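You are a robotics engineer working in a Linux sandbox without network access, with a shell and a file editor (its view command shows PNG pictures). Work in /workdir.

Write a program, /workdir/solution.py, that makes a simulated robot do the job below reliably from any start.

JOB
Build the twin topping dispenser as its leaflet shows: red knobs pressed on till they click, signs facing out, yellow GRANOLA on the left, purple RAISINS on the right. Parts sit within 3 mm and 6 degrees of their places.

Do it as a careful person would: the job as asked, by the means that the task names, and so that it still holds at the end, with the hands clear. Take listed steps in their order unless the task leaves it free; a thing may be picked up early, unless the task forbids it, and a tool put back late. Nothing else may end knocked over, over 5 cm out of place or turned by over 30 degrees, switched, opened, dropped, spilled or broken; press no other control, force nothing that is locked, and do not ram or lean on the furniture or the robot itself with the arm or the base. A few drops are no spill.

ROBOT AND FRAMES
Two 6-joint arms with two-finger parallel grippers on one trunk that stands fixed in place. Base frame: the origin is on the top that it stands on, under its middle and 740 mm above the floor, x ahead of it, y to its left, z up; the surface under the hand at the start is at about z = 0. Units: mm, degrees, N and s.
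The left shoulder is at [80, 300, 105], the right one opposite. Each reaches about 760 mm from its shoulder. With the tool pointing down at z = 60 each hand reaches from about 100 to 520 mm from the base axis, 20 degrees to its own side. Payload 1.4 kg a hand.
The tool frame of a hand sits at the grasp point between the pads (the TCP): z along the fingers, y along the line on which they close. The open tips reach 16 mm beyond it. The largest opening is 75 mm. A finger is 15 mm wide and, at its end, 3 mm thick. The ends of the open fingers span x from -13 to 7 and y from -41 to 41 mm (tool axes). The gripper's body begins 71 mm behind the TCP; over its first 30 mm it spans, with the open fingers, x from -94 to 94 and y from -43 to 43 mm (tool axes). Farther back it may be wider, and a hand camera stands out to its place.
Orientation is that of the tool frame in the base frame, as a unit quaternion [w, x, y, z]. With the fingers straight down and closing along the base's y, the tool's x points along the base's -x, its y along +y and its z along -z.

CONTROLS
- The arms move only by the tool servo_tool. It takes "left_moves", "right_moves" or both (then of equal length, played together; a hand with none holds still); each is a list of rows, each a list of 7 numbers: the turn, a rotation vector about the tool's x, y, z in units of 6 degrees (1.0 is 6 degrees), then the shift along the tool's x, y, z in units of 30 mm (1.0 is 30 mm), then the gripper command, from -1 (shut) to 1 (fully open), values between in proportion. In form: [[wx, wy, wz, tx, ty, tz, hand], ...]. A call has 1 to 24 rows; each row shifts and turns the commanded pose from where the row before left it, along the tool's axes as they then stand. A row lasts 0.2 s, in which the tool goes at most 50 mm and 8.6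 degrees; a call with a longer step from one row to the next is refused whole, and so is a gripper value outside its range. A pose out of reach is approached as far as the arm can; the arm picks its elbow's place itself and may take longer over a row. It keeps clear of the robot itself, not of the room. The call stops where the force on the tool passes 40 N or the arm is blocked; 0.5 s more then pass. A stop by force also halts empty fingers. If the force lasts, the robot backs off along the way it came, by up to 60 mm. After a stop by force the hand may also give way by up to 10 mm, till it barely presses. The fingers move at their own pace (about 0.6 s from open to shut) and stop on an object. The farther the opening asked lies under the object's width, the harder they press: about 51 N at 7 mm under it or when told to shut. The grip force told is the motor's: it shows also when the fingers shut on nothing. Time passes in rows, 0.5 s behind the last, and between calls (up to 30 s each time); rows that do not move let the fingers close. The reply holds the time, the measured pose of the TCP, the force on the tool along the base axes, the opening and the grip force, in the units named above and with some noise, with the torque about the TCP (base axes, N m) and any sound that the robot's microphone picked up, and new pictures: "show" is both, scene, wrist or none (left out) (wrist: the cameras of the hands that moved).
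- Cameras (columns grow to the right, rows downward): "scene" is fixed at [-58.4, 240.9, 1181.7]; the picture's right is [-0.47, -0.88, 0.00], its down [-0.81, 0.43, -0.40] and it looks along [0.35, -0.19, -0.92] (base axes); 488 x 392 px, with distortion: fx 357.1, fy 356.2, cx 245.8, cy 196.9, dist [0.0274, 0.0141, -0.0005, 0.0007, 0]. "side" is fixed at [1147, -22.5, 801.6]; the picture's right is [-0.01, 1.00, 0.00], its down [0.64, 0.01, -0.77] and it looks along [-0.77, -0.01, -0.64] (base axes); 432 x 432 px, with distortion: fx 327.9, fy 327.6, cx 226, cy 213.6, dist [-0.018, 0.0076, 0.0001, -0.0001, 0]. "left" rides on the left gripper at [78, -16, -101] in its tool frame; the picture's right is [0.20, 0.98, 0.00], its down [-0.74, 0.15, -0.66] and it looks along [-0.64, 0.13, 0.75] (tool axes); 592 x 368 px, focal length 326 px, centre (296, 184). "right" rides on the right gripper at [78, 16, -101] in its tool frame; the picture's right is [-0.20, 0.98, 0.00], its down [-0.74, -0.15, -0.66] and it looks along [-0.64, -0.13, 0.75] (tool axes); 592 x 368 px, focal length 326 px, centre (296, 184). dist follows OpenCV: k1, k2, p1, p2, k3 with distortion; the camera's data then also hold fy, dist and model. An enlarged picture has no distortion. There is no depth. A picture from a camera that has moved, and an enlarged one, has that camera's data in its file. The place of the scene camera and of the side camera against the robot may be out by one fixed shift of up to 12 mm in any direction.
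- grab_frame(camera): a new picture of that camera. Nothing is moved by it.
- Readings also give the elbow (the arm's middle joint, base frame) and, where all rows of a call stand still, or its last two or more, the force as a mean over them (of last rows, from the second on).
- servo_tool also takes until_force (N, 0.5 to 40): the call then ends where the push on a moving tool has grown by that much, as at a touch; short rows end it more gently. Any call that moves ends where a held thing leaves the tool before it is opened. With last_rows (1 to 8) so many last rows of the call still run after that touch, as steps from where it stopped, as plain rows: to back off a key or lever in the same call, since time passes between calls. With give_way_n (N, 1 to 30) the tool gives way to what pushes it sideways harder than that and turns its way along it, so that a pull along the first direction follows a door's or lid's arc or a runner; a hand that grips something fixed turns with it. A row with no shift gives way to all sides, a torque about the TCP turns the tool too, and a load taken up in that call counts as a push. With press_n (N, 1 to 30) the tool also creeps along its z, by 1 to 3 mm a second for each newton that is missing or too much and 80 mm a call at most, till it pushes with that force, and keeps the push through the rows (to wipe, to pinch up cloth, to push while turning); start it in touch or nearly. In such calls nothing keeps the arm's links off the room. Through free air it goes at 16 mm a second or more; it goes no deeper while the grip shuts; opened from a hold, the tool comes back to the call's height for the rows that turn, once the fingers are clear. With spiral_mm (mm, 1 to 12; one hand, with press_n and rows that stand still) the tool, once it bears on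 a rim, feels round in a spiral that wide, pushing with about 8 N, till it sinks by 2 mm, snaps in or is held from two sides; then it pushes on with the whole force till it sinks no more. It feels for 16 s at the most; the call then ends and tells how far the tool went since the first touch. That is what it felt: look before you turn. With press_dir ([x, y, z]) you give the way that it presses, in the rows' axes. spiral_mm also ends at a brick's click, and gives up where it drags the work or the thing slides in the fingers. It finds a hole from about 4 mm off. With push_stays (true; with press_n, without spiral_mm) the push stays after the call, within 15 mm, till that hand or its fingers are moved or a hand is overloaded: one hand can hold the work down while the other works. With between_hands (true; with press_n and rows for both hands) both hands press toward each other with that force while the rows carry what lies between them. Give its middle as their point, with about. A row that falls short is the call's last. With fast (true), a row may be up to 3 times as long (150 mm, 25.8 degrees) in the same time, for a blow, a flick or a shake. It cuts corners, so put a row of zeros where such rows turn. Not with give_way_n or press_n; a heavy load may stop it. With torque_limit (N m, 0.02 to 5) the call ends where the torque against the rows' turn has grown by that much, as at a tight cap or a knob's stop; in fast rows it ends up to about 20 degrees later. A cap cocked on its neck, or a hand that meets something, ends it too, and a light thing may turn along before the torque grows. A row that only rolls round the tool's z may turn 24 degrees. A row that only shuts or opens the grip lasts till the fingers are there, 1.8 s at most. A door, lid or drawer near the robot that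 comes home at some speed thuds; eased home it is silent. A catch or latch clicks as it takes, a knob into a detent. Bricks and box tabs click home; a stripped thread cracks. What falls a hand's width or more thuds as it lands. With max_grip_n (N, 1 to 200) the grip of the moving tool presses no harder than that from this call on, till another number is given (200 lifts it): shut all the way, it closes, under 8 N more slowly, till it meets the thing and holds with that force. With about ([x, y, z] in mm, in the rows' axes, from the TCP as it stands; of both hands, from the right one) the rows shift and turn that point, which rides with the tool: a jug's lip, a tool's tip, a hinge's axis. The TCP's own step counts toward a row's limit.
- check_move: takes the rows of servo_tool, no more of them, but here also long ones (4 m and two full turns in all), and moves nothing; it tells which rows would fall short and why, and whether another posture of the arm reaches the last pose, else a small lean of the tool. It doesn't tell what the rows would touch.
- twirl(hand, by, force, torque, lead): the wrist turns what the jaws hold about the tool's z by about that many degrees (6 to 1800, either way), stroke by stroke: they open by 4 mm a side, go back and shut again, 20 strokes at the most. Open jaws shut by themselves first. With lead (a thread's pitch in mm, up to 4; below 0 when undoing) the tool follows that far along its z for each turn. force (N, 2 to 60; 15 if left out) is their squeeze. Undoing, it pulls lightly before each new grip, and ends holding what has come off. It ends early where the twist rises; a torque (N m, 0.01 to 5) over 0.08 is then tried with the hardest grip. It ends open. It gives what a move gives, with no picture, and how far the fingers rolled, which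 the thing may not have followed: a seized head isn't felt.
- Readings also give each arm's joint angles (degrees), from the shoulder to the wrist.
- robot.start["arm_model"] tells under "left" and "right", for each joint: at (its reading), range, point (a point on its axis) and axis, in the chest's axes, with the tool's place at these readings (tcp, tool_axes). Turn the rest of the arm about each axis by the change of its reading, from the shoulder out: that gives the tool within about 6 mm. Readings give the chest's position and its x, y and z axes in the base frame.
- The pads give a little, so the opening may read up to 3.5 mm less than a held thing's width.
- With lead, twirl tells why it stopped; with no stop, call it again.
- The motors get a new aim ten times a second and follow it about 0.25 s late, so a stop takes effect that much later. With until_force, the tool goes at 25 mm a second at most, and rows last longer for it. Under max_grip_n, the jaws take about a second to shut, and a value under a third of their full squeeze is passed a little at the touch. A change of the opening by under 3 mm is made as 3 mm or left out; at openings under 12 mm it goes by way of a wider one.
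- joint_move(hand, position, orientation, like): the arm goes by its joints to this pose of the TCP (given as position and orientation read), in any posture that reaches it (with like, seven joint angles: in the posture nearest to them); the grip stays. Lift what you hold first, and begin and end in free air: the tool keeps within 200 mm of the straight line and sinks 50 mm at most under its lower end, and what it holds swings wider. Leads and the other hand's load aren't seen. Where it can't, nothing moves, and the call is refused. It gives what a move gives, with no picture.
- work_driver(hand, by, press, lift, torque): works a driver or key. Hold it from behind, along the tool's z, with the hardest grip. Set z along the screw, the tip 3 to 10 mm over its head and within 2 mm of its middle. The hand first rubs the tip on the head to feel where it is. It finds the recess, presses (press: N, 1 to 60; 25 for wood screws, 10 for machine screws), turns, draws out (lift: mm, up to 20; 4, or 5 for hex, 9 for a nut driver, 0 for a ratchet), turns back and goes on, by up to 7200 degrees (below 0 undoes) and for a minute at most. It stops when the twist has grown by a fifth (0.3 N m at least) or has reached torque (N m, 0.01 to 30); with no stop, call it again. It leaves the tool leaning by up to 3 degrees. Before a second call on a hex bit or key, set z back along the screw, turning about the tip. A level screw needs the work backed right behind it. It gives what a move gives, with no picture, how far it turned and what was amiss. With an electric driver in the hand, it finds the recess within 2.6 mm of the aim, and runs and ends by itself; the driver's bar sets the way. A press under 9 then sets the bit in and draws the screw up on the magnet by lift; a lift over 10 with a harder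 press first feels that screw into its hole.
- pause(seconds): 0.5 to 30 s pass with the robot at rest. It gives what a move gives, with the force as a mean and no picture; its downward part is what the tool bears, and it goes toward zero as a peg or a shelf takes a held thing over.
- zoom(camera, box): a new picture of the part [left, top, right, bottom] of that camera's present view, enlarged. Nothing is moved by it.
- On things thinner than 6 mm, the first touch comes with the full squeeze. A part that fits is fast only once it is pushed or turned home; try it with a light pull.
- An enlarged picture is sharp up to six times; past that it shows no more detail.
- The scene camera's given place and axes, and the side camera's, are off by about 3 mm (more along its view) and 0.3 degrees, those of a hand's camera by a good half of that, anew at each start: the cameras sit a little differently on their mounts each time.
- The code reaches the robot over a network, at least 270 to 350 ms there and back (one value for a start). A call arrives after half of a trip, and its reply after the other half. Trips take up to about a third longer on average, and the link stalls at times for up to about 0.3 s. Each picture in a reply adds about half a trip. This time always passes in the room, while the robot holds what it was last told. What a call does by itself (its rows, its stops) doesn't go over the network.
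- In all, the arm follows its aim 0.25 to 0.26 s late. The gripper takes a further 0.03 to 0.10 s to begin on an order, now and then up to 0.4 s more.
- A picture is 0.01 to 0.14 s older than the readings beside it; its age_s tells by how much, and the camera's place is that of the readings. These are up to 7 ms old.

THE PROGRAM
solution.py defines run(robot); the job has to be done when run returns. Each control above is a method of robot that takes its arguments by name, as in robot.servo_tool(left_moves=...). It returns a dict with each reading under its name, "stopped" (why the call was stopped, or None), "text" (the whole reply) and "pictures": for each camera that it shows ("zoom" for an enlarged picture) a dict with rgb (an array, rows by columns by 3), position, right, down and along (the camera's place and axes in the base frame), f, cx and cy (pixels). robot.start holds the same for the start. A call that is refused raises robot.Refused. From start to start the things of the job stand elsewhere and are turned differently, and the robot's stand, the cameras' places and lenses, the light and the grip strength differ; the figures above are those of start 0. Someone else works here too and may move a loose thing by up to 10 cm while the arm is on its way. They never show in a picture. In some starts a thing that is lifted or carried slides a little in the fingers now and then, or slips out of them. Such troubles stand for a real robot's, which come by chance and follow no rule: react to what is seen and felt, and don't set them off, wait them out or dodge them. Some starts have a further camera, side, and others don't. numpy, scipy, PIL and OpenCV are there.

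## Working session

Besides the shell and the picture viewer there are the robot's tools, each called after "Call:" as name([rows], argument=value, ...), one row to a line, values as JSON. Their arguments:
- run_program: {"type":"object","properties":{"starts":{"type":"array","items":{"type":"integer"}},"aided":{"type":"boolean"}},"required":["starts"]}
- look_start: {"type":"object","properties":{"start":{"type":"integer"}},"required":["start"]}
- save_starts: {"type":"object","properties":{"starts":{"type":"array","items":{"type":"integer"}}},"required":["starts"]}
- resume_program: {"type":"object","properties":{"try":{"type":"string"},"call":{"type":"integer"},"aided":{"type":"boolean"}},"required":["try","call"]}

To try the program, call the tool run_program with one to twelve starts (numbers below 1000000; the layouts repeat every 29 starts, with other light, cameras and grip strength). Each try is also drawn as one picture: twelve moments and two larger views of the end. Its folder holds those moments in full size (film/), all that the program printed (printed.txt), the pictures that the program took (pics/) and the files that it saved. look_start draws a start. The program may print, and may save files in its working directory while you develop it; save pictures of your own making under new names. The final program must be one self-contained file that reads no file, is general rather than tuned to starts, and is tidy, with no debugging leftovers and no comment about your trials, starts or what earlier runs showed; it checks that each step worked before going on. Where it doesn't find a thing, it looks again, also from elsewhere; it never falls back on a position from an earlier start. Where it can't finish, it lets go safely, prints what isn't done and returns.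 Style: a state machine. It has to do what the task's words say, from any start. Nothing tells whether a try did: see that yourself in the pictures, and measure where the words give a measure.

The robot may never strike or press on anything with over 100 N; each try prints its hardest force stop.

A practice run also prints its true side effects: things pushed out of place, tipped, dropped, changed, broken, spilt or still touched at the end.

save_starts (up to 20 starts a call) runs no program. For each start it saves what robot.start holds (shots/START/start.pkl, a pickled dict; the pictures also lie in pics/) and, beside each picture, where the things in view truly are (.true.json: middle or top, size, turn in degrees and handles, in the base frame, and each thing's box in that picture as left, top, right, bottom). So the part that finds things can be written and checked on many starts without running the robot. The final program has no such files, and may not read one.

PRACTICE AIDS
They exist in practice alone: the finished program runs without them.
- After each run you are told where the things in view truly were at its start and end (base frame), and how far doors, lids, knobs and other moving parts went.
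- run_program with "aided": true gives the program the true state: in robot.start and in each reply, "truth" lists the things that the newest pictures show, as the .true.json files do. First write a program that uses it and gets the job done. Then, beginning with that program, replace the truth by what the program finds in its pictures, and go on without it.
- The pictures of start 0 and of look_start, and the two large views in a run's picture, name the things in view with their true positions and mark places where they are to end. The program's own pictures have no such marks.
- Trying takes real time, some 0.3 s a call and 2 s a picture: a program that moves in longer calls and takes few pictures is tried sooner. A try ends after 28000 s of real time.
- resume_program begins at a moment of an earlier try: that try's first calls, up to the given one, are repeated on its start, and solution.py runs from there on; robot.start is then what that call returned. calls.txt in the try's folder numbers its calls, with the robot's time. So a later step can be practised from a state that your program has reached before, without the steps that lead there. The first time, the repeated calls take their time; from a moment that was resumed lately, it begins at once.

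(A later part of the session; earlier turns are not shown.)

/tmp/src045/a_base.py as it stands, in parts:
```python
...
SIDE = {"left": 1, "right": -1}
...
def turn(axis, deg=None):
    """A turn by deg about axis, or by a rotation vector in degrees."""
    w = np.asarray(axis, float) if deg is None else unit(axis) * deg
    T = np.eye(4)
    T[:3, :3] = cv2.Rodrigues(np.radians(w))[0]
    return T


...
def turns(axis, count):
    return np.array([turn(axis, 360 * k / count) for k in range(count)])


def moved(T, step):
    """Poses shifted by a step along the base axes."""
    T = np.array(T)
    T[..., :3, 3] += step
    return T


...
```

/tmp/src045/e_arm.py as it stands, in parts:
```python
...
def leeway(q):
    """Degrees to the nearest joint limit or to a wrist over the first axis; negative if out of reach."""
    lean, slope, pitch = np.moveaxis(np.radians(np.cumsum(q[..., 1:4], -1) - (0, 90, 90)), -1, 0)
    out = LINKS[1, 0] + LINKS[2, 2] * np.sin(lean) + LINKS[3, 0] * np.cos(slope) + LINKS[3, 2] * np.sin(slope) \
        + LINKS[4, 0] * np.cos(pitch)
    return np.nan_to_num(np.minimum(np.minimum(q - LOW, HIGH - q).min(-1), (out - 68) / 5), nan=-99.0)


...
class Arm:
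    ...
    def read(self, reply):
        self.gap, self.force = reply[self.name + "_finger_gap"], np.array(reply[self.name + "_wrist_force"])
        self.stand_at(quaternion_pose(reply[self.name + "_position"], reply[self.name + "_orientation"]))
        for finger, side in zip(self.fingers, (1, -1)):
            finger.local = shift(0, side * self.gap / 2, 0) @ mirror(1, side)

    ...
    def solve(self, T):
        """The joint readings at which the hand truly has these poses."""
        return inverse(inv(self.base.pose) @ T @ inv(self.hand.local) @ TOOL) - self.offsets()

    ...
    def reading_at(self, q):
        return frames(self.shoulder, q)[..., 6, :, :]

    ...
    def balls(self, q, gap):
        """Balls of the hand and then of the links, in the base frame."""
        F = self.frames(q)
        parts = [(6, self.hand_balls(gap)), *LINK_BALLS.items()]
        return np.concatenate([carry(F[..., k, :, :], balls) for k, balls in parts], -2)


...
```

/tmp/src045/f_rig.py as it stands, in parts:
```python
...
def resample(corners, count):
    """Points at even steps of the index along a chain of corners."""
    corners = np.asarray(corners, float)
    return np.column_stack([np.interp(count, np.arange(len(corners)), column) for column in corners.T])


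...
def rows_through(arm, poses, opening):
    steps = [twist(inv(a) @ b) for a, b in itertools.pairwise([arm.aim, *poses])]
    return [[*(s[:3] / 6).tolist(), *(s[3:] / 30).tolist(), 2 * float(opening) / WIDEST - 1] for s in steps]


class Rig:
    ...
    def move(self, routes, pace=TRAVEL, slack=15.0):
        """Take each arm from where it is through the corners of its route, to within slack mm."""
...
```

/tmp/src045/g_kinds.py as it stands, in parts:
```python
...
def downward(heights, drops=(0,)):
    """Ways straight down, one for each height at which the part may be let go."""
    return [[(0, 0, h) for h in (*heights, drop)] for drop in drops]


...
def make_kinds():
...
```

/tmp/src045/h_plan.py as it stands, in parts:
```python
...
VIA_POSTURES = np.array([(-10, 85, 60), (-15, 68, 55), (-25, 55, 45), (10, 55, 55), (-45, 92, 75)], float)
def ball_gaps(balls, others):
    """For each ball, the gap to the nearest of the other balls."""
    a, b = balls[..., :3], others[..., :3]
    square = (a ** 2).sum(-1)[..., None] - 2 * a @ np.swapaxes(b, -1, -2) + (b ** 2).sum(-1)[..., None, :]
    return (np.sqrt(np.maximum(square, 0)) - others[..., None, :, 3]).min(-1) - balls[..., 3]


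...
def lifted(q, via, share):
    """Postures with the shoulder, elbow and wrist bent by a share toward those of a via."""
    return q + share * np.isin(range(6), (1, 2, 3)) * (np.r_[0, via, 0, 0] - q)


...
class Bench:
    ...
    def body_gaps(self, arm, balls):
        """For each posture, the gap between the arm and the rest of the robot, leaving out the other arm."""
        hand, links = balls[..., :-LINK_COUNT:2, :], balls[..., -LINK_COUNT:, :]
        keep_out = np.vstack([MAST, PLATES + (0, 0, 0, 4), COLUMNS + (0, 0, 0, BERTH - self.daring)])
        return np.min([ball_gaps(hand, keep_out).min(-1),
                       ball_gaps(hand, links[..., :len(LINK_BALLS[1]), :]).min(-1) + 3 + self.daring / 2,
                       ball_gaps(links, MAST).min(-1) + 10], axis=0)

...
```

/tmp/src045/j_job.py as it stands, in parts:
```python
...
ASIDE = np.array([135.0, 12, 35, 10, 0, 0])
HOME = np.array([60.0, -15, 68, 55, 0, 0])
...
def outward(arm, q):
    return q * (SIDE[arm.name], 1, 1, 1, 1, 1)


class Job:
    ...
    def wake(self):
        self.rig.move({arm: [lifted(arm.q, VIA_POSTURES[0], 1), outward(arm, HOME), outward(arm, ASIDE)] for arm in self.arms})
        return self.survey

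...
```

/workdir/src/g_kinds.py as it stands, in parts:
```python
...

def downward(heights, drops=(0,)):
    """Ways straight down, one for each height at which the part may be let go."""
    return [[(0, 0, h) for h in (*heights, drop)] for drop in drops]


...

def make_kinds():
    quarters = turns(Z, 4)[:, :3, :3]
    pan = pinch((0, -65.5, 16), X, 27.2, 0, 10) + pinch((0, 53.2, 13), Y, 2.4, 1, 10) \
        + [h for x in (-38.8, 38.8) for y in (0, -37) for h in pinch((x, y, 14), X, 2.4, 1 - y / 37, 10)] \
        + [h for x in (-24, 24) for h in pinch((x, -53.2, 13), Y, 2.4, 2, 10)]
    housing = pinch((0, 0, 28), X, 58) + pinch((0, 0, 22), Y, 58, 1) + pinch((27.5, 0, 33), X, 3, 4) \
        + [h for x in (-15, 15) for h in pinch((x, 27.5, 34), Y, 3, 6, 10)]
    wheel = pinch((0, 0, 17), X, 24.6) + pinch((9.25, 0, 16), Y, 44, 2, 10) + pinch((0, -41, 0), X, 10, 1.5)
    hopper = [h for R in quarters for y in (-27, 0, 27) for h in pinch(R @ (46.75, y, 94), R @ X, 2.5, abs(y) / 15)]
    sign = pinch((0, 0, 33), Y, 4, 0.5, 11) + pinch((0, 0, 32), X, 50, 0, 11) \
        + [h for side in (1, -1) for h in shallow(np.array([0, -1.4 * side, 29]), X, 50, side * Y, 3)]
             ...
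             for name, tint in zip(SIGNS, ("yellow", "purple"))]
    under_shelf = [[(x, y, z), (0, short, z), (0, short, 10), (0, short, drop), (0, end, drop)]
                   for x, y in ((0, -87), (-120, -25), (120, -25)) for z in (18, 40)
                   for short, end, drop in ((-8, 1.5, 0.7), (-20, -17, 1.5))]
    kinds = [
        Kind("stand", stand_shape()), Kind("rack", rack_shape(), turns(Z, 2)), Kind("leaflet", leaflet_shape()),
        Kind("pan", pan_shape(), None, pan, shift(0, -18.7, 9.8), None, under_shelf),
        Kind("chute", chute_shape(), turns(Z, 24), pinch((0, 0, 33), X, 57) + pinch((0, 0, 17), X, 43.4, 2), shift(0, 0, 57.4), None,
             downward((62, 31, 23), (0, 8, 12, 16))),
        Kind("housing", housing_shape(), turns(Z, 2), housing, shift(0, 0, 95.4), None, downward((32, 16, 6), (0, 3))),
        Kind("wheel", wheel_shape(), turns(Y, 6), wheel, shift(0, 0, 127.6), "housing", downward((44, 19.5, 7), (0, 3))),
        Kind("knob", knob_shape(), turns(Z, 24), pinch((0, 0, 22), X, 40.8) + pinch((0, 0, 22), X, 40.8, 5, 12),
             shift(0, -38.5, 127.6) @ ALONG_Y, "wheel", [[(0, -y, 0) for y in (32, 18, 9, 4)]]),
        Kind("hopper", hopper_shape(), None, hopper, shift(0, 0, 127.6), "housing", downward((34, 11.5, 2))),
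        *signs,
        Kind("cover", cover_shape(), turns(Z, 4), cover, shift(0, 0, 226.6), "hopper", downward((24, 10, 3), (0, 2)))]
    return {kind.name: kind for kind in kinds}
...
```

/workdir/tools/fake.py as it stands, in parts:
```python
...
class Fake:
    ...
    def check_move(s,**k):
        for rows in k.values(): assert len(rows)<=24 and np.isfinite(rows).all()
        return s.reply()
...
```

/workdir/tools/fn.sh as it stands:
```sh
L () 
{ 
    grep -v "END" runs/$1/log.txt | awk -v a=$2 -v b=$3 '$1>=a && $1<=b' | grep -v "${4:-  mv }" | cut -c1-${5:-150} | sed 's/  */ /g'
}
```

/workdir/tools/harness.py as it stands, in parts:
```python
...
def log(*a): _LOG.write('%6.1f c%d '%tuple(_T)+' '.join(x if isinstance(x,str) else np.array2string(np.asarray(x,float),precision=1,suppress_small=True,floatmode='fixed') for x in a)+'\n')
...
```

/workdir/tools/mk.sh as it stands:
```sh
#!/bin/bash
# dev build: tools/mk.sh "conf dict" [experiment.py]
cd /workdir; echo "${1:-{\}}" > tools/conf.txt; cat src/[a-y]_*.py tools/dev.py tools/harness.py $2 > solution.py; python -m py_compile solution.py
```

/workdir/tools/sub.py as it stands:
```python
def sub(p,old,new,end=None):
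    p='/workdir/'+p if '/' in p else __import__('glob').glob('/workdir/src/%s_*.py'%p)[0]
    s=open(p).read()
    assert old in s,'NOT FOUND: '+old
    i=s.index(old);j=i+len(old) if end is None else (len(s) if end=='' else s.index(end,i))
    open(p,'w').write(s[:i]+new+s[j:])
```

```bash
cd /workdir; cat src/f_rig.py
```

```text
# ---------------------------------------------------------------- talking to the robot

TRAVEL, CREEP = 38.0, 9.0
TRIM_LIMIT = np.array([2, 2.5, 2.5, 6, 5, 5])


class Setback(Exception):
    """A step didn't work out; the text says why."""


def resample(corners, count):
    """Points at even steps of the index along a chain of corners."""
    corners = np.asarray(corners, float)
    return np.column_stack([np.interp(count, np.arange(len(corners)), column) for column in corners.T])


def paced(arm, corners, pace):
    """Joint readings, one for each row, that follow the corners at up to pace mm a row and ease in and out."""
    index = np.linspace(0, len(corners) - 1, 24 * len(corners) - 23)
    q = resample(corners, index)
    T = arm.reading_at(q)
    way = np.linalg.norm(np.diff(T[:, :3, 3], axis=0), axis=1)
    angle = np.degrees(np.linalg.norm(np.diff(T[:, :3, :3], axis=0), axis=(1, 2))) / np.sqrt(2)
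    effort = np.max([way, 5.0 * angle, 4.0 * np.abs(np.diff(q, axis=0)).max(1)], axis=0) / pace
    effort = np.cumsum(np.r_[0, effort + 1e-6])
    for count in itertools.count(1):
        steps = np.minimum(np.minimum(np.arange(count) + 1, count - np.arange(count)) / 2.5, 1)
        if steps.sum() >= effort[-1]:
            return resample(corners, np.interp(np.cumsum(steps) / steps.sum() * effort[-1], effort, index))


def split_long_steps(starts, poses):
    """Each arm's poses, with more put in where a step is longer than a row may be, and the index of each."""
    index, filled = [], {arm: [] for arm in poses}
    for k in range(len(next(iter(poses.values())))):
        steps = {arm: (p[k - 1] if k else starts[arm], p[k]) for arm, p in poses.items()}
        count = int(max(np.max(np.divide(apart(*step), (48, 8.3))) for step in steps.values())) + 1
        index += [k] * count
        for arm, step in steps.items():
            filled[arm] += [blend(*step, (n + 1) / count) for n in range(count)]
    return filled, index


def rows_through(arm, poses, opening):
    steps = [twist(inv(a) @ b) for a, b in itertools.pairwise([arm.aim, *poses])]
    return [[*(s[:3] / 6).tolist(), *(s[3:] / 30).tolist(), 2 * float(opening) / WIDEST - 1] for s in steps]


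class Rig:
    """Both arms and all cameras."""

    def __init__(self, robot):
        self.robot, self.belief = robot, Belief()
        finger = finger_shape()
        self.arms = {name: Arm(name, self.belief, robot.start, finger) for name in SIDE}
        self.cameras = {name: arm.camera for name, arm in self.arms.items()}
        self.lenses = {name: (p["f"], np.array([p["cx"], p["cy"]]), np.array(p["rgb"].shape[1::-1]))
                       for name, p in robot.start["pictures"].items()}
        self.snaps = 0
        self.fixed = [name for name in self.lenses if name not in SIDE]
        for name in self.fixed:
            self.cameras[name] = Node(camera_pose(robot.start["pictures"][name]))
            self.belief.doubt(self.cameras[name], (0.3, 0.3, 0.3, 8, 8, 9))

    def call(self, control, **arguments):
        try:
            reply = getattr(self.robot, control)(**arguments)
        except self.robot.Refused as refusal:
            raise Setback(f"{control} was refused: {refusal}")
        self.snaps += bool(re.search(r"heard.*(snap|click)", reply["text"]))
        for name, arm in self.arms.items():
            if name + "_position" in reply:
                arm.read(reply)
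        return reply

    def play(self, paths, pushing=False):
        """Send each arm through its joint readings, one a row. Under a push the command lies far from the hand, so it
        is kept when a row falls a little short."""
        count = max(len(path) for path in paths.values())
        paths = {arm: np.asarray(path)[np.minimum(np.arange(count), len(path) - 1)] for arm, path in paths.items()}
        poses, index = split_long_steps({arm: arm.aim for arm in paths}, {arm: arm.commands(q) for arm, q in paths.items()})
        for first in range(0, len(index), 24):
            part = slice(first, first + 24)
            moves = {arm.name + "_moves": rows_through(arm, poses[arm][part], arm.opening) for arm in paths}
            reply = self.call("servo_tool", **moves)
            short = "out of reach" in reply["text"]
            for arm, q in paths.items():
                arm.adrift |= short
                arm.aim, arm.goal = poses[arm][part][-1], q[index[part][-1]]
                arm.trail = [*arm.trail, *q[index[part]]][-60:]
            if reply["stopped"] or short and not pushing:
                for arm in self.arms.values() if reply["stopped"] else paths:
                    arm.rest()
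                    arm.jolted, arm.adrift = arm.jolted or arm in paths, True
                raise Setback(f"the move stopped: {reply['stopped'] or 'out of reach'}")

    def allows(self, arm, postures, opening):
        """Whether the robot would let the arm go through these postures without meeting its own body. If it bars
        the way there from early on, that tells nothing against them."""
        way = resample([arm.goal, lifted(arm.goal, VIA_POSTURES[0], 1), lifted(postures[0], VIA_POSTURES[0], 1), postures[0]],
                       np.linspace(0, 3, 25 - len(postures))[1:])
        rows = rows_through(arm, arm.reading_at(np.vstack([way, postures])), opening)
        text = self.call("check_move", **{arm.name + "_moves": rows})["text"]
        short = re.search(r"fall short: row ([\d, ]+).*body", text)
        barred = {int(row) for row in short[1].split(",")} if short else set()
        return max(barred, default=0) <= len(way) or barred >= {*range(2 * len(way) // 3, len(way) + 1)}

    def move(self, routes, pace=TRAVEL, slack=15.0):
        """Take each arm from where it is through the corners of its route, to within slack mm."""
        self.play({arm: paced(arm, [arm.goal, *route], pace) for arm, route in routes.items()})
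        for arm in routes:
            if arm.lag() > slack + 40 * arm.adrift:
                arm.jolted = arm.adrift = True
                raise Setback(f"the {arm.name} arm is held back")
            if pace == TRAVEL:
                arm.catch_up()

    def line(self, arm, T, pace=CREEP, slack=15.0):
        """Take the hand straight to a pose."""
        start = arm.frames(arm.goal)[6]
        way, angle = apart(start, T)
        q = arm.solve(np.array([blend(start, T, s) for s in np.linspace(0, 1, int(way / 10 + angle / 3) + 2)[1:]]))
        if leeway(q).min() < -1:
            raise Setback(f"the {arm.name} arm doesn't reach")
        self.move({arm: q}, pace, slack)

    def settle(self, arm, within, tries=3):
        """Trim the command till the hand is within so many mm of its goal."""
        for _ in range(tries):
            if arm.stray() < within:
                break
            arm.trim = np.clip(arm.trim + 0.55 * (arm.goal - arm.q), -TRIM_LIMIT, TRIM_LIMIT)
            self.play({arm: [arm.goal]})

    def bear(self, push, force, sways=()):
        """Bring a push to a force and sway it, and tell whether the robot lets the command go that far."""
        arm, goals = push.arm, push.goals(force, [np.zeros(3), *sways])
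        path = np.vstack([paced(arm, [arm.goal, goals[0]], CREEP), goals[1:]])
        rows = rows_through(arm, arm.trimmed(path[-24:]), arm.opening)
        if "fall short: row" in self.call("check_move", **{arm.name + "_moves": rows})["text"]:
            return False
        self.play({arm: path}, pushing=True)
        return True

    def relax(self, push):
        """Take a push back, unless the robot has done that itself at a stop."""
        arm = push.arm
        if not arm.jolted:
            with contextlib.suppress(Setback):
                self.play({arm: paced(arm, [arm.goal, push.rest], 2 * CREEP)}, pushing=True)
        arm.trail, arm.jolted = push.trail, False

    def grip(self, arm, opening):
        arm.opening = float(np.clip(opening, 0, WIDEST))
        self.play({arm: [arm.goal]})

    def blockers(self, camera):
        """Balls of the robot that stand in a camera's way; its own fingers are modelled as shapes."""
        return np.vstack([FURNITURE] + [arm.balls(arm.q, arm.gap) for arm in self.arms.values() if arm.name != camera])

    def pixels(self, camera, points):
        f, centre, _ = self.lenses[camera]
        c = apply(inv(self.cameras[camera].pose), points)
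        return centre + f * c[..., :2] / np.maximum(c[..., 2:], 1.0)

    def sees(self, camera, points):
        """The share of the points that lie in a camera's picture and clear of the robot."""
        pixels, eye = self.pixels(camera, points), self.cameras[camera].pose[:3, 3]
        inside = np.all((pixels > 0) & (pixels < self.lenses[camera][2]), axis=1)
        return float((inside & ~shadowed(eye, points, self.blockers(camera))).mean())

    def picture(self, camera, box=None):
        if box is None:
            picture = self.call("grab_frame", camera=camera)["pictures"][camera]
        else:
            picture = self.call("zoom", camera=camera, box=[int(b) for b in box])["pictures"]["zoom"]
        if camera in self.arms:
            self.arms[camera].read_picture(picture)
        return picture

    def view(self, camera, points=None):
        """A view of all that a hand's camera sees, or one enlarged on the points; None if they are out of sight."""
        box = None
        if points is not None:
            size = self.lenses[camera][2]
            pixels = np.clip(self.pixels(camera, points), 0, size)
            if np.ptp(pixels, axis=0).min() < 6:
                return None
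            span = size * np.clip(((np.ptp(pixels, axis=0) + 8) / size).max(), 1 / 6, 0.98)
            corner = np.clip((pixels.min(0) + pixels.max(0) - span) / 2, 0, size - span)
            box = (*corner, *(corner + span))
        return View(self.picture(camera, box), self.cameras[camera], self.blockers(camera))

    def panorama(self, camera, points, detail):
        """One view, with detail pixels to the mm, pieced together from enlargements that cover the points."""
        f, centre, size = self.lenses[camera]
        scale = max(detail * self.cameras[camera].pose[2, 3] / f, 1.1)
        pixels = self.pixels(camera, points)
        pixels = pixels[np.all((pixels > 0) & (pixels < size), axis=1)]
        low, high, span = pixels.min(0), pixels.max(0), size / scale
        counts = np.ceil((high - low) / (0.94 * span)).astype(int)
        rgb = np.zeros((*(scale * (high - low)).astype(int)[::-1], 3), np.uint8)
        filled = np.zeros(rgb.shape[:2], bool)
        for tile in sorted(itertools.product(*map(range, counts)), key=lambda tile: norm(tile - (counts - 1) / 2)):
            middle = low + (np.array(tile) + 0.5) * (high - low) / counts
            if np.all(np.abs(pixels - middle) < span / 2, axis=1).any():
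                corner = np.clip(middle - span / 2, 0, size - span)
                part = self.picture(camera, (*corner, *(corner + span)))
                k = scale * f / part["f"]
                offset = scale * (centre - low) - 0.5 - k * (np.array([part["cx"], part["cy"]]) - 0.5)
                piece = cv2.warpAffine(part["rgb"], np.c_[k * np.eye(2), offset], rgb.shape[1::-1], None, cv2.INTER_LINEAR)
                own = cv2.erode(np.uint8(piece.any(2)), np.ones((5, 5))) > 0
                both = own & filled
                gain = np.median((rgb[both] + 1.0) / (piece[both] + 1.0), axis=0) if both.sum() > 200 else 1.0
                rgb[own], filled = np.clip(piece[own] * gain, 0, 255), filled | own
        rgb[~filled] = np.median(rgb[filled][::9], axis=0)
        cx, cy = scale * (centre - low)
        return View({"rgb": rgb, "f": scale * f, "cx": cx, "cy": cy}, self.cameras[camera], self.blockers(camera))
```

```bash
cd /workdir; . tools/fn.sh; L 045_start121 530 860 "look\|miss\|  mv .*F" 230 | grep -v "proof\|== line_up\|ADD\|CHANGE" | head -70
```

```text
 535.1 c278 TEXT right hand would fall short: row 19, 20, 21, 22, 23, 24 (row 19: the arm would meet the robot's body; short by 23.0 mm and 0.0 degrees; no clear posture reaches the last pose from here)
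 535.1 c278 == choose cpu 122
 544.9 c282 == approach chute right st 1 cost 4.1 w 57 [ 0.0 0.0 62.0] [ 0.0 0.0 16.0] cpu 123
 564.2 c289 == grasp chute right st 1 cost 4.1 w 57 [ 0.0 0.0 62.0] [ 0.0 0.0 16.0] cpu 123
 568.7 c292 TEXT right hand out of reach, approached as far as the arm can: row 1 (row 1: the arm would meet the robot's body; short by 3.0 mm and 0.0 degrees)
 568.7 c292 PRINT grasp: the move stopped: out of reach
 568.7 c292 == recover chute right st 1 cost 4.1 w 57 [ 0.0 0.0 62.0] [ 0.0 0.0 16.0] cpu 123
 571.3 c294 == survey cpu 124
 585.4 c306 == choose cpu 125
 585.4 c308 TEXT left hand would fall short: row 17, 18, 19, 20, 21, 22, 23, 24 (row 17: the arm would meet the robot's body; short by 16.0 mm and 3.0 degrees; no clear posture reaches the last pose from here)
 595.6 c309 == choose cpu 125
 601.6 c313 TEXT right hand would fall short: row 12, 13, 14, 15, 16, 17, 18, 19, 20, 21, 22, 23, 24 (row 12: the arm would meet the robot's body; short by 28.0 mm and 3.0 degrees; no clear posture reaches the last pose from here;
 601.6 c313 == choose cpu 126
 611.1 c317 TEXT right hand would fall short: row 14, 15, 16, 17, 18, 19, 20, 21, 22, 23, 24 (row 14: the arm would meet the robot's body; short by 46.0 mm and 5.0 degrees; another posture of the arm reaches the last pose)
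 611.1 c317 == choose cpu 126
 620.7 c321 TEXT right hand would fall short: row 17, 18, 19, 20, 21, 22, 23, 24 (row 17: the arm would meet the robot's body; short by 5.0 mm and 1.0 degrees; no clear posture reaches the last pose from here)
 620.7 c321 == choose cpu 127
 620.7 c323 TEXT right hand would fall short: row 19, 20, 21, 22 (row 19: the arm would meet the robot's body; short by 12.0 mm and 0.0 degrees; no clear posture reaches the last pose from here; it does with the tool turned by [6.
 626.3 c324 == choose cpu 128
 626.3 c326 TEXT left hand would fall short: row 17, 18, 19, 20, 21, 22, 23, 24 (row 17: the arm would meet the robot's body; short by 10.0 mm and 1.0 degrees; no clear posture reaches the last pose from here)
 626.3 c326 == choose cpu 129
 626.3 c328 TEXT right hand would fall short: row 19, 20, 21, 22, 23, 24 (row 19: the arm would meet the robot's body; short by 24.0 mm and 0.0 degrees; no clear posture reaches the last pose from here; it does with the tool turne
 626.3 c328 == choose cpu 132
 626.3 c330 TEXT left hand would fall short: row 17, 18, 19, 20, 21, 22, 23, 24 (row 17: the arm would meet the robot's body; short by 11.0 mm and 2.0 degrees; no clear posture reaches the last pose from here)
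 626.3 c330 == choose cpu 134
 644.6 c334 TEXT right hand would fall short: row 19, 20, 21, 22, 23, 24 (row 19: the arm would meet the robot's body; short by 19.0 mm and 0.0 degrees; no clear posture reaches the last pose from here)
 645.9 c335 == choose cpu 136
 645.9 c337 TEXT right hand would fall short: row 17, 18, 19, 20, 21, 22, 23, 24 (row 17: the arm would meet the robot's body; short by 6.0 mm and 0.0 degrees; no clear posture reaches the last pose from here)
 645.9 c337 == choose cpu 137
 645.9 c337 == approach chute left st 1 relay cost 6.9 w 57 [ 0.0 0.0 20.0] [0.0 0.0 0.0] cpu 139
 663.4 c341 TEXT left hand out of reach, approached as far as the arm can: row 9 (row 9: the arm would meet the robot's body; short by 5.0 mm and 1.0 degrees)
 663.4 c341 PRINT approach: the move stopped: out of reach
 663.4 c341 == recover chute left st 1 relay cost 6.9 w 57 [ 0.0 0.0 20.0] [0.0 0.0 0.0] cpu 139
 666.0 c343 == survey cpu 140
 680.8 c355 == choose cpu 141
 680.8 c355 == approach chute right st 1 relay cost 7.1 w 57 [ 0.0 0.0 20.0] [0.0 0.0 0.0] cpu 143
 707.0 c363 == grasp chute right st 1 relay cost 7.1 w 57 [ 0.0 0.0 20.0] [0.0 0.0 0.0] cpu 143
 708.8 c364 TEXT right hand out of reach, approached as far as the arm can: row 2 (row 2: the arm would meet the robot's body; short by 5.0 mm and 0.0 degrees)
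 708.8 c364 PRINT grasp: the move stopped: out of reach
 708.8 c364 == recover chute right st 1 relay cost 7.1 w 57 [ 0.0 0.0 20.0] [0.0 0.0 0.0] cpu 143
 710.8 c366 TEXT right hand out of reach, approached as far as the arm can: row 1 (row 1: the arm would meet the robot's body; short by 6.0 mm and 1.0 degrees)
 710.8 c366 PRINT back_off: the move stopped: out of reach
 712.7 c368 TEXT right hand out of reach, approached as far as the arm can: row 1 (row 1: the arm would meet the robot's body; short by 5.0 mm and 1.0 degrees)
 712.7 c368 PRINT back_off: the move stopped: out of reach
 715.9 c370 == survey cpu 143
 730.2 c382 == choose cpu 145
 730.2 c382 == approach chute left st 1 cost 7.3 w 57 [ 0.0 0.0 62.0] [ 0.0 0.0 16.0] cpu 147
 751.6 c387 TEXT left hand out of reach, approached as far as the arm can: row 9 (row 9: the arm would meet the robot's body; short by 9.0 mm and 2.0 degrees)
 751.6 c387 PRINT approach: the move stopped: out of reach
 751.6 c387 == recover chute left st 1 cost 7.3 w 57 [ 0.0 0.0 62.0] [ 0.0 0.0 16.0] cpu 147
 754.4 c389 == survey cpu 147
 765.0 c400 == choose cpu 149
 780.6 c402 == approach chute right st 1 cost 7.5 w 57 [ 0.0 0.0 62.0] [ 0.0 0.0 16.0] cpu 151
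 807.7 c412 == grasp chute right st 1 cost 7.5 w 57 [ 0.0 0.0 62.0] [ 0.0 0.0 16.0] cpu 151
 816.4 c418 == carry chute right st 1 cost 7.5 w 57 [ 0.0 0.0 62.0] [ 0.0 0.0 16.0] cpu 151
 826.2 c425 CROSS chute [-1.4 0.9 -0.4]
 833.4 c432 == insert chute right st 1 cost 4.6 w 57 [ 0.0 0.0 62.0] [ 0.0 0.0 16.0] cpu 154
 838.5 c435 == release chute right st 1 cost 4.6 w 57 [ 0.0 0.0 62.0] [ 0.0 0.0 16.0] cpu 154
 841.8 c437 == inspect chute right st 1 cost 4.6 w 57 [ 0.0 0.0 62.0] [ 0.0 0.0 16.0] cpu 154
 841.8 c439 PRINT chute 1: [ 0.0 0.0 -0.0 0.4 1.0 -0.1] TRUE [ 1. 1.8 -0.4] yaw -15 tilt 0
 841.8 c439 == choose cpu 155
 841.8 c441 == approach housing right st 1 cost 0.2 w 58 [ 0.0 0.0 32.0] [0.0 0.0 0.0] cpu 156
 850.2 c445 == grasp housing right st 1 cost 0.2 w 58 [ 0.0 0.0 32.0] [0.0 0.0 0.0] cpu 157
 858.9 c451 == carry housing right st 1 cost 0.2 w 58 [ 0.0 0.0 32.0] [0.0 0.0 0.0] cpu 157
```

```bash
cd /workdir; cat src/e_arm.py
```

```text
# ---------------------------------------------------------------- the arms

LOW = np.array([-148.0, -88.0, 22.0, -89.0, -84.0, -119.0])
HIGH = np.array([148.0, 118.0, 175.0, 89.0, 84.0, 119.0])
LINKS = np.array([[0, 0, 0], [20, 0, 0], [0, 0, 264], [245, 0, 60], [74, 0, 0], [0, 0, 0]], float)
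JOINT_AXES = (2, 1, 1, 1, 2, 0)
TOOL = shift(166.3, 0, -44) @ turn(Y, 90)
WIDEST, NARROWEST = 75.0, 14.0
BASE_DOUBT = (0.5, 0.6, 0.1, 10, 6, 2.5)
JOINT_DOUBT = (0.8, 0.6, 0.6, 2.8, 2.3, 3.5)
MOUNT_DOUBT = (0.2, 0.2, 0.2, 1.2, 1.2, 1.2)
FRICTION = np.array([0.13, 0.24, 0.3, 0.3, 0.18, 0.16])
STIFFNESS = 1000 * np.array([80, 80, 80, 10, 10, 10])
WOBBLE = np.array([0.25, 0.25, 0.25, 1.0, 1.0, 1.0])


def link_steps(q):
    """Each link's pose in the link before it, for joint angles of any leading shape."""
    a = np.radians(np.asarray(q, float) - (0, 0, 90, 0, 0, 0))
    step = np.zeros(a.shape + (4, 4))
    step[..., :3, 3], step[..., 3, 3] = LINKS, 1
    for k, axis in enumerate(JOINT_AXES):
        i, j = (axis + 1) % 3, (axis + 2) % 3
        step[..., k, axis, axis] = 1
        step[..., k, i, i] = step[..., k, j, j] = np.cos(a[..., k])
        step[..., k, j, i], step[..., k, i, j] = np.sin(a[..., k]), -np.sin(a[..., k])
    return step


def frames(base, q, tool=TOOL):
    """Poses of the six links and the tool."""
    chain = list(itertools.accumulate(np.moveaxis(link_steps(q), -3, 0), np.matmul, initial=base))[1:]
    return np.stack(chain + [chain[-1] @ tool], -3)


def inverse(T):
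    """Joint angles for tool poses seen from the shoulder; NaN where the arm is too short."""
    x, y, z = T[..., :3, 0], T[..., :3, 1], T[..., :3, 2]
    wrist = T[..., :3, 3] - TOOL[0, 3] * z + TOOL[2, 3] * x
    heading = np.arctan2(wrist[..., 1], wrist[..., 0])
    c, s = np.cos(heading), np.sin(heading)
    swing = np.arcsin(np.clip(c * z[..., 1] - s * z[..., 0], -1, 1))
    pitch = np.arctan2(-z[..., 2], c * z[..., 0] + s * z[..., 1])
    pitch = np.where(pitch < -np.pi / 2, pitch + 2 * np.pi, pitch)
    up = np.stack([np.sin(pitch) * c, np.sin(pitch) * s, np.cos(pitch)], -1)
    roll = np.arctan2((y * up).sum(-1), -(x * up).sum(-1))
    u = np.hypot(wrist[..., 0], wrist[..., 1]) - LINKS[1, 0] - LINKS[4, 0] * np.cos(pitch)
    v = wrist[..., 2] + LINKS[4, 0] * np.sin(pitch)
    upper, fore, span = LINKS[2, 2], norm(LINKS[3]), np.hypot(u, v)
    cosine = (upper ** 2 + span ** 2 - fore ** 2) / (2 * upper * span)
    lean = np.arctan2(u, v) - np.arccos(np.where(np.abs(cosine) <= 1, cosine, np.nan))
    slope = np.arctan2(upper * np.cos(lean) - v, u - upper * np.sin(lean)) + np.arctan2(LINKS[3, 2], LINKS[3, 0])
    return np.degrees(np.stack([heading, lean, slope - lean + np.pi / 2, pitch - slope, swing, roll], -1))


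def leeway(q):
    """Degrees to the nearest joint limit or to a wrist over the first axis; negative if out of reach."""
    lean, slope, pitch = np.moveaxis(np.radians(np.cumsum(q[..., 1:4], -1) - (0, 90, 90)), -1, 0)
    out = LINKS[1, 0] + LINKS[2, 2] * np.sin(lean) + LINKS[3, 0] * np.cos(slope) + LINKS[3, 2] * np.sin(slope) \
        + LINKS[4, 0] * np.cos(pitch)
    return np.nan_to_num(np.minimum(np.minimum(q - LOW, HIGH - q).min(-1), (out - 68) / 5), nan=-99.0)


def row_of_balls(first, last, radius, count):
    return np.c_[np.linspace(first, last, count), np.full(count, radius)]


def finger_balls():
    """Balls (x, y, z, r) that fill the finger on the side of +y when the gripper is shut."""
    rows = ((14, -8, 2, 3), (9, -14, 2.5, 3), (3, -22, 3.3, 3), (-4, -30, 4.2, 3), (-12, -37, 5.3, 3),
            (-22, -45, 6.6, 3), (-34, -57, 8.3, 4), (-48, -76, 10, 4), (-63, -97, 12, 5))
    return np.vstack([row_of_balls((x + r, r, z), (7 - r, r, z), r, count) for z, x, r, count in rows])


def body_balls(camera):
    rails = [row_of_balls((-85, y, -75), (-4, y, -75), 17, 4) for y in (-29, 0, 29)]
    head = camera + (5, 0, -7)
    return np.vstack(rails + [row_of_balls((-44, 0, -105), (-44, 0, -165), 35, 3), [(-82, 0, -98, 20), (*head, 21)],
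                              row_of_balls((-8, 5, -117), head - (22, 0, 0), 9, 5)])


FINGER_BALLS = finger_balls()
LINK_BALLS = {1: row_of_balls((0, 0, 0), (0, 0, 264), (50, 44, 40, 39, 40, 45, 50), 7),
              2: row_of_balls((35, 0, 55), (245, 0, 60), (48, 43, 39, 39, 43, 46), 6),
              3: np.vstack([row_of_balls((74, 0, 35), (74, 0, 72), 44, 2), [(30, 0, 45, 48)]])}
LINK_COUNT = sum(len(balls) for balls in LINK_BALLS.values())
MAST = np.vstack([[(0, 0, 10, 58)], row_of_balls((0, 0, 60), (-119, 4, 658), 36, 14), [(-119, 4, 700, 55)]])
PLATES = np.vstack([row_of_balls((60, y - 80, -18), (60, y + 80, -18), 48, 5) for y in (300, -300)])
COLUMNS = np.vstack([row_of_balls((60, y, 40), (60, y, 90), 52, 2) for y in (300, -300)])
FURNITURE = np.vstack([MAST, PLATES, COLUMNS])


class Arm:
    """One arm: what it reads, what it was last told, and where its hand truly is."""

    def __init__(self, name, belief, start, finger):
        self.name, self.belief = name, belief
        self.shoulder = shift(60, 300 * SIDE[name], 105)
        self.base = parent = Node(self.shoulder)
        belief.doubt(self.base, BASE_DOUBT)
        self.links, self.joints = [], []
        for axis, spread in zip(JOINT_AXES, JOINT_DOUBT):
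            self.links.append(Node(np.eye(4), parent))
            parent = Node(np.eye(4), self.links[-1], basis=np.eye(6)[:, [axis]])
            self.joints.append(parent)
            belief.doubt(parent, [spread])
        self.hand = Node(TOOL, parent)
        belief.doubt(self.hand, WOBBLE)
        reading = quaternion_pose(start[name + "_position"], start[name + "_orientation"])
        camera = camera_pose(start["pictures"][name])
        self.picture_bias = camera[:3, 3] - apply(reading, (78, -16 * SIDE[name], -101))
        self.mount = inv(reading) @ moved(camera, -self.picture_bias)
        self.camera = Node(self.mount, self.hand)
        belief.doubt(self.camera, MOUNT_DOUBT)
        self.fingers = [Node(mirror(1, side), self.hand, finger) for side in (1, -1)]
        self.body = body_balls(self.mount[:3, 3])
        self.q, self.load, self.opening, self.trail = np.zeros(6), None, WIDEST, []
        self.jolted = self.adrift = False
        self.read(start)
        self.rest()

    def rest(self):
        """Take it that the robot's command for this arm is where the arm is."""
        self.aim, self.goal, self.trim, self.heading = self.reading, self.q, np.zeros(6), np.zeros(6)

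    def catch_up(self):
        """The robot's own command may come away from the aim, most of all at a stop. In free air the reading tells how."""
        due, (spin, slide) = self.reading_at(self.goal + self.trim), (1, 1) if self.adrift else (0.2, 0.35)
        error = twist(inv(due) @ self.reading)
        self.aim, self.adrift = self.aim @ untwist(error * np.repeat((spin, slide), 3)), False

    def commands(self, path):
        """Poses that lead the hand through joint readings: friction makes each joint trail in the way it last went."""
        leads, self.trim = [], self.trim * np.exp(-norm(path[-1] - self.goal) / 150)
        for step in np.diff([self.q, *path], axis=0):
            self.heading = np.clip(self.heading + step / (0.25 * FRICTION), -1, 1)
            leads.append(FRICTION * self.heading)
        return self.trimmed(path + leads)

    def trimmed(self, q):
        """The poses to ask for, so that the soft joints come to these readings under the load."""
        if self.load is not None:
            middles = (self.frames(q)[:, 6] @ self.load.local @ shift(self.load.shape.middle))[:, :3, 3]
            q = q + self.load.kind.weight * self.bend(q, middles)[..., 2]
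        return self.reading_at(np.clip(q + self.trim, LOW - 0.5, HIGH + 0.5))

    def read(self, reply):
        self.gap, self.force = reply[self.name + "_finger_gap"], np.array(reply[self.name + "_wrist_force"])
        self.stand_at(quaternion_pose(reply[self.name + "_position"], reply[self.name + "_orientation"]))
        for finger, side in zip(self.fingers, (1, -1)):
            finger.local = shift(0, side * self.gap / 2, 0) @ mirror(1, side)

    def read_picture(self, picture):
        self.stand_at(moved(camera_pose(picture), -self.picture_bias) @ inv(self.mount))

    def stand_at(self, reading):
        """Take a new reading of the tool; what the joints' offsets don't explain fades with the way gone."""
        q = inverse(inv(self.shoulder) @ reading)
        q = self.q if np.isnan(q).any() else q
        keep = np.exp(-0.005 - norm(q - self.q) / 40)
        self.q, self.reading = q, reading
        self.hand.local = blend(TOOL, self.hand.local, keep)
        self.belief.doubt(self.hand, WOBBLE * np.sqrt(1 - keep ** 2), keep)
        for link, step in zip(self.links, link_steps(q)):
            link.local = step

    def lag(self):
        """How many mm the hand still lacks to its goal."""
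        return apart(self.reading_at(self.goal), self.reading)[0]

    def stray(self):
        """How far the load, or else the fingers, are from where the goal has them."""
        points = FINGER_BALLS[:15, :3] if self.load is None else apply(self.load.local, self.load.shape.skin)
        return float(np.linalg.norm(apply(self.reading_at(self.goal), points) - apply(self.reading, points), axis=1).mean())

    def offsets(self):
        return np.array([rotvec(joint.local)[axis] for joint, axis in zip(self.joints, JOINT_AXES)])

    def solve(self, T):
        """The joint readings at which the hand truly has these poses."""
        return inverse(inv(self.base.pose) @ T @ inv(self.hand.local) @ TOOL) - self.offsets()

    def frames(self, q):
        return frames(self.base.pose, q + self.offsets(), self.hand.local)

    def reading_at(self, q):
        return frames(self.shoulder, q)[..., 6, :, :]

    def bend(self, q, point):
        """By how many degrees each joint's command has to lead for each newton that is pushed through a point."""
        F = self.frames(q)
        axes = np.stack([F[..., k, :3, axis] for k, axis in enumerate(JOINT_AXES)], -2)
        return np.degrees(cross(axes, point[..., None, :] - F[..., :6, :3, 3])) / STIFFNESS[:, None]

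    def hand_balls(self, gap):
        """Balls (x, y, z, r) of the hand in its own frame, for openings of any leading shape."""
        finger = FINGER_BALLS + np.multiply.outer(np.asarray(gap) / 2, (0, 1, 0, 0))[..., None, :]
        body = np.broadcast_to(self.body, finger.shape[:-2] + self.body.shape)
        return np.concatenate([finger, finger * (1, -1, 1, 1), body], -2)

    def balls(self, q, gap):
        """Balls of the hand and then of the links, in the base frame."""
        F = self.frames(q)
        parts = [(6, self.hand_balls(gap)), *LINK_BALLS.items()]
        return np.concatenate([carry(F[..., k, :, :], balls) for k, balls in parts], -2)


class Push:
    """An arm that bears on a point. Each soft joint is led by just what the force takes, so the hand keeps its attitude."""

    def __init__(self, arm, point):
        self.arm, self.point, self.rest, self.start, self.bend = arm, point, arm.goal, arm.q, arm.bend(arm.goal, point)
        self.lead, self.trail = np.nan_to_num(inverse(inv(arm.shoulder) @ arm.aim) - arm.goal), arm.trail

    def goals(self, force, sways):
        """The joint readings to aim at, making up for what the arm and the work have yielded, with the line of the
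        force shifted by each of the sways."""
        lost = np.linalg.lstsq(self.bend, self.arm.q - self.start, rcond=None)[0]
        lost *= min(0.6 * norm(force) / (norm(lost) + 1e-9), 1)
        leads = [self.arm.bend(self.rest, self.point + sway) @ (force + lost) for sway in sways]
        return np.clip(self.rest + leads, LOW + 1 - self.lead, HIGH - 1 - self.lead)


def carry(T, balls):
    centres = balls[..., :3] @ np.swapaxes(T[..., :3, :3], -1, -2) + T[..., None, :3, 3]
    return np.concatenate([centres, np.broadcast_to(balls[..., 3:], centres.shape[:-1] + (1,))], -1)
```

```bash
cd /workdir; python - <<'E'
exec(open('/workdir/tools/sub.py').read())
sub('g','''def downward(heights, drops=(0,)):
    """Ways straight down, one for each height at which the part may be let go."""
    return [[(0, 0, h) for h in (*heights, drop)] for drop in drops]
''','''def downward(heights, drops=(0,), forward=0):
    """Ways straight down, one for each height at which the part may be let go, there so far toward the front."""
    return [[*((0, 0, h) for h in heights), (0, -forward, drop)] for drop in drops]
''')
sub('g','downward((62, 31, 23), (0, 8, 12, 16)))','downward((62, 31, 23), (0, 8, 12, 16), 0.9))')
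sub('g','''def make_kinds():
''','''def make_kinds():
    """A chute is left at the front of its hole, where its rim has to bear the housing with the knob's weight."""
''')
E
cat > tools/x7.py <<'E'
def experiment(job):
    job.wake(); out=[]; rnd=np.random.default_rng(os.getpid()); t0=time.time()
    att=np.array([a@turn(Y,180-l)@r for l in range(0,100,9) for a in turns(Z,24) for r in turns(Z,24)])
    for arm in job.arms:
        other=job.other(arm)
        job.rig.move({arm:[outward(arm,HOME)]})
        n=60000
        P=np.c_[rnd.uniform(-60,260,n),SIDE[arm.name]*rnd.uniform(-330,560,n),10+rnd.exponential(70,n)]
        q=arm.solve(moved(att[rnd.integers(len(att),size=n)],P)); q=q[leeway(q)>0.5][:9000]
        keep=[]
        for part in np.array_split(q,60):
            b=arm.balls(part,50.); g=job.bench.body_gaps(arm,b); o=ball_gaps(b,other.balls(other.q,75.)).min(1)
            keep+=list(part[(g>-22)&(g<70)&(o>0)&((b[...,2]-b[...,3]).min(1)>0)&(rnd.random(len(g))<np.where(g<25,1,.4))])
        log('cands',len(keep))
        for p in keep[:550]:
            op=float(rnd.choice([20,50,75]))
            way=np.vstack([resample([arm.goal,lifted(arm.goal,VIA_POSTURES[0],1),lifted(p,VIA_POSTURES[0],1)],np.linspace(0,2,9)[1:]),[lifted(p,VIA_POSTURES[0],s) for s in (.8,.6,.45,.3,.2,.12,.06,.03,0)]])
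            try: text=robot_call(job,arm,way,op)
            except Exception as e: text='ERR '+str(e)
            out.append((arm.name,way,op,text,other.q))
        job.rig.move({arm:[outward(arm,ASIDE)]})
        pickle.dump(out,open('body.pkl','wb'))
def robot_call(job,arm,way,op):
    return job.rig.robot.check_move(**{arm.name+'_moves':rows_through(arm,arm.reading_at(way),op)})['text']
E
tools/mk.sh "dict(tmax=900)" tools/x7.py
```

```text
(no output)
```

Call:
run_program(starts=[121,123,100], aided=true)

```text
start 121: the program ran to its end; ended at 341 s after 1106 calls; force stops 0; side effects: none; picture: runs/046_start121/film.png
truly, at the start (base frame, mm): dispenser stand middle [302.0, -46.0, 54.0], turned -89.0 degrees; catch pan middle [231.0, 361.0, 11.0], turned -84.0 degrees; black chute middle [34.0, 157.0, 19.0], turned -93.0 degrees; wheel housing middle [243.0, 142.0, 20.0], turned 11.0 degrees; paddle wheel middle [458.0, 101.0, 21.0], turned -106.0 degrees; clear hopper middle [559.0, 331.0, 53.0], turned 17.0 degrees; granola sign middle [447.0, 7.0, 22.0], turned -105.0 degrees; hopper cover middle [390.0, 213.0, 16.0], turned -23.0 degrees; catch pan middle [189.0, -403.0, 11.0], turned 99.0 degrees; black chute middle [481.0, -242.0, 19.0], turned 91.0 degrees; wheel housing middle [218.0, -238.0, 20.0], turned -110.0 degrees; paddle wheel middle [480.0, -172.0, 21.0], turned -89.0 degrees; clear hopper middle [435.0, -366.0, 53.0], turned 78.0 degrees; raisins sign middle [497.0, -7.0, 22.0], turned -105.0 degrees; hopper cover middle [620.0, -419.0, 16.0], turned 64.0 degrees; red knob middle [93.0, -5.0, 15.0], turned -3.0 degrees
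truly, at the end (base frame, mm): dispenser stand middle [302.0, -46.0, 54.0], turned -89.0 degrees; catch pan middle [231.0, 361.0, 11.0], turned -84.0 degrees; black chute middle [34.0, 157.0, 19.0], turned -93.0 degrees; wheel housing middle [243.0, 142.0, 20.0], turned 11.0 degrees; paddle wheel middle [458.0, 101.0, 21.0], turned -106.0 degrees; clear hopper middle [559.0, 331.0, 53.0], turned 17.0 degrees; granola sign middle [447.0, 7.0, 22.0], turned -105.0 degrees; hopper cover middle [390.0, 213.0, 16.0], turned -23.0 degrees; catch pan middle [189.0, -403.0, 11.0], turned 99.0 degrees; black chute middle [481.0, -242.0, 19.0], turned 91.0 degrees; wheel housing middle [218.0, -238.0, 20.0], turned -110.0 degrees; paddle wheel middle [480.0, -172.0, 21.0], turned -89.0 degrees; clear hopper middle [435.0, -366.0, 53.0], turned 78.0 degrees; raisins sign middle [497.0, -7.0, 22.0], turned -105.0 degrees; hopper cover middle [620.0, -419.0, 16.0], turned 64.0 degrees; red knob middle [93.0, -5.0, 15.0], turned -3.0 degrees
placed 0 cpu 8 calls 6

start 123: the program ran to its end; ended at 354 s after 1106 calls; force stops 0; side effects: none; picture: runs/046_start123/film.png
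truly, at the start (base frame, mm): dispenser stand middle [267.0, -58.0, 54.0], turned -83.0 degrees; catch pan middle [256.0, 312.0, 11.0], turned -17.0 degrees; black chute middle [144.0, 128.0, 19.0], turned 179.0 degrees; wheel housing middle [33.0, 122.0, 20.0], turned 98.0 degrees; paddle wheel middle [450.0, 14.0, 21.0], turned -109.0 degrees; clear hopper middle [517.0, 269.0, 53.0], turned -74.0 degrees; granola sign middle [403.0, -77.0, 22.0], turned -95.0 degrees; hopper cover middle [334.0, 157.0, 16.0], turned -90.0 degrees; catch pan middle [358.0, -515.0, 11.0], turned -90.0 degrees; black chute middle [2.0, -167.0, 19.0], turned 93.0 degrees; wheel housing middle [203.0, -276.0, 20.0], turned 152.0 degrees; paddle wheel middle [447.0, -166.0, 21.0], turned -91.0 degrees; clear hopper middle [550.0, -401.0, 53.0], turned -112.0 degrees; raisins sign middle [455.0, -82.0, 22.0], turned -95.0 degrees; hopper cover middle [448.0, -260.0, 16.0], turned -90.0 degrees; red knob middle [66.0, -74.0, 15.0], turned 25.0 degrees
truly, at the end (base frame, mm): dispenser stand middle [267.0, -58.0, 54.0], turned -83.0 degrees; catch pan middle [256.0, 312.0, 11.0], turned -17.0 degrees; black chute middle [144.0, 128.0, 19.0], turned 179.0 degrees; wheel housing middle [33.0, 122.0, 20.0], turned 98.0 degrees; paddle wheel middle [450.0, 14.0, 21.0], turned -109.0 degrees; clear hopper middle [517.0, 269.0, 53.0], turned -74.0 degrees; granola sign middle [403.0, -77.0, 22.0], turned -95.0 degrees; hopper cover middle [334.0, 157.0, 16.0], turned -90.0 degrees; catch pan middle [358.0, -515.0, 11.0], turned -90.0 degrees; black chute middle [2.0, -167.0, 19.0], turned 93.0 degrees; wheel housing middle [203.0, -276.0, 20.0], turned 152.0 degrees; paddle wheel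 middle [447.0, -166.0, 21.0], turned -91.0 degrees; clear hopper middle [550.0, -401.0, 53.0], turned -112.0 degrees; raisins sign middle [455.0, -82.0, 22.0], turned -95.0 degrees; hopper cover middle [448.0, -260.0, 16.0], turned -90.0 degrees; red knob middle [66.0, -74.0, 15.0], turned 25.0 degrees
placed 0 cpu 8 calls 6

start 100: the program ran to its end; ended at 440 s after 1106 calls; force stops 0; side effects: none; picture: runs/046_start100/film.png
truly, at the start (base frame, mm): dispenser stand middle [322.0, 51.0, 54.0], turned -88.0 degrees; catch pan middle [153.0, 439.0, 11.0], turned -88.0 degrees; black chute middle [350.0, 290.0, 19.0], turned 20.0 degrees; wheel housing middle [502.0, 277.0, 20.0], turned -152.0 degrees; paddle wheel middle [485.0, 190.0, 21.0], turned -90.0 degrees; clear hopper middle [568.0, 402.0, 53.0], turned -54.0 degrees; granola sign middle [471.0, 111.0, 22.0], turned -87.0 degrees; hopper cover middle [349.0, 416.0, 16.0], turned -98.0 degrees; catch pan middle [128.0, -138.0, 11.0], turned 47.0 degrees; black chute middle [149.0, 189.0, 19.0], turned 165.0 degrees; wheel housing middle [324.0, -169.0, 20.0], turned 52.0 degrees; paddle wheel middle [497.0, 1.0, 21.0], turned -99.0 degrees; clear hopper middle [492.0, -285.0, 53.0], turned 1.0 degrees; raisins sign middle [523.0, 114.0, 22.0], turned -87.0 degrees; hopper cover middle [494.0, -132.0, 16.0], turned -94.0 degrees; red knob middle [248.0, 317.0, 15.0], turned 56.0 degrees
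truly, at the end (base frame, mm): dispenser stand middle [322.0, 51.0, 54.0], turned -88.0 degrees; catch pan middle [153.0, 439.0, 11.0], turned -88.0 degrees; black chute middle [350.0, 290.0, 19.0], turned 20.0 degrees; wheel housing middle [502.0, 277.0, 20.0], turned -152.0 degrees; paddle wheel middle [485.0, 190.0, 21.0], turned -90.0 degrees; clear hopper middle [568.0, 402.0, 53.0], turned -54.0 degrees; granola sign middle [471.0, 111.0, 22.0], turned -87.0 degrees; hopper cover middle [349.0, 416.0, 16.0], turned -98.0 degrees; catch pan middle [128.0, -138.0, 11.0], turned 47.0 degrees; black chute middle [149.0, 189.0, 19.0], turned 165.0 degrees; wheel housing middle [324.0, -169.0, 20.0], turned 52.0 degrees; paddle wheel middle [497.0, 1.0, 21.0], turned -99.0 degrees; clear hopper middle [492.0, -285.0, 53.0], turned 1.0 degrees; raisins sign middle [523.0, 114.0, 22.0], turned -87.0 degrees; hopper cover middle [494.0, -132.0, 16.0], turned -94.0 degrees; red knob middle [248.0, 317.0, 15.0], turned 56.0 degrees
placed 0 cpu 9 calls 6
```

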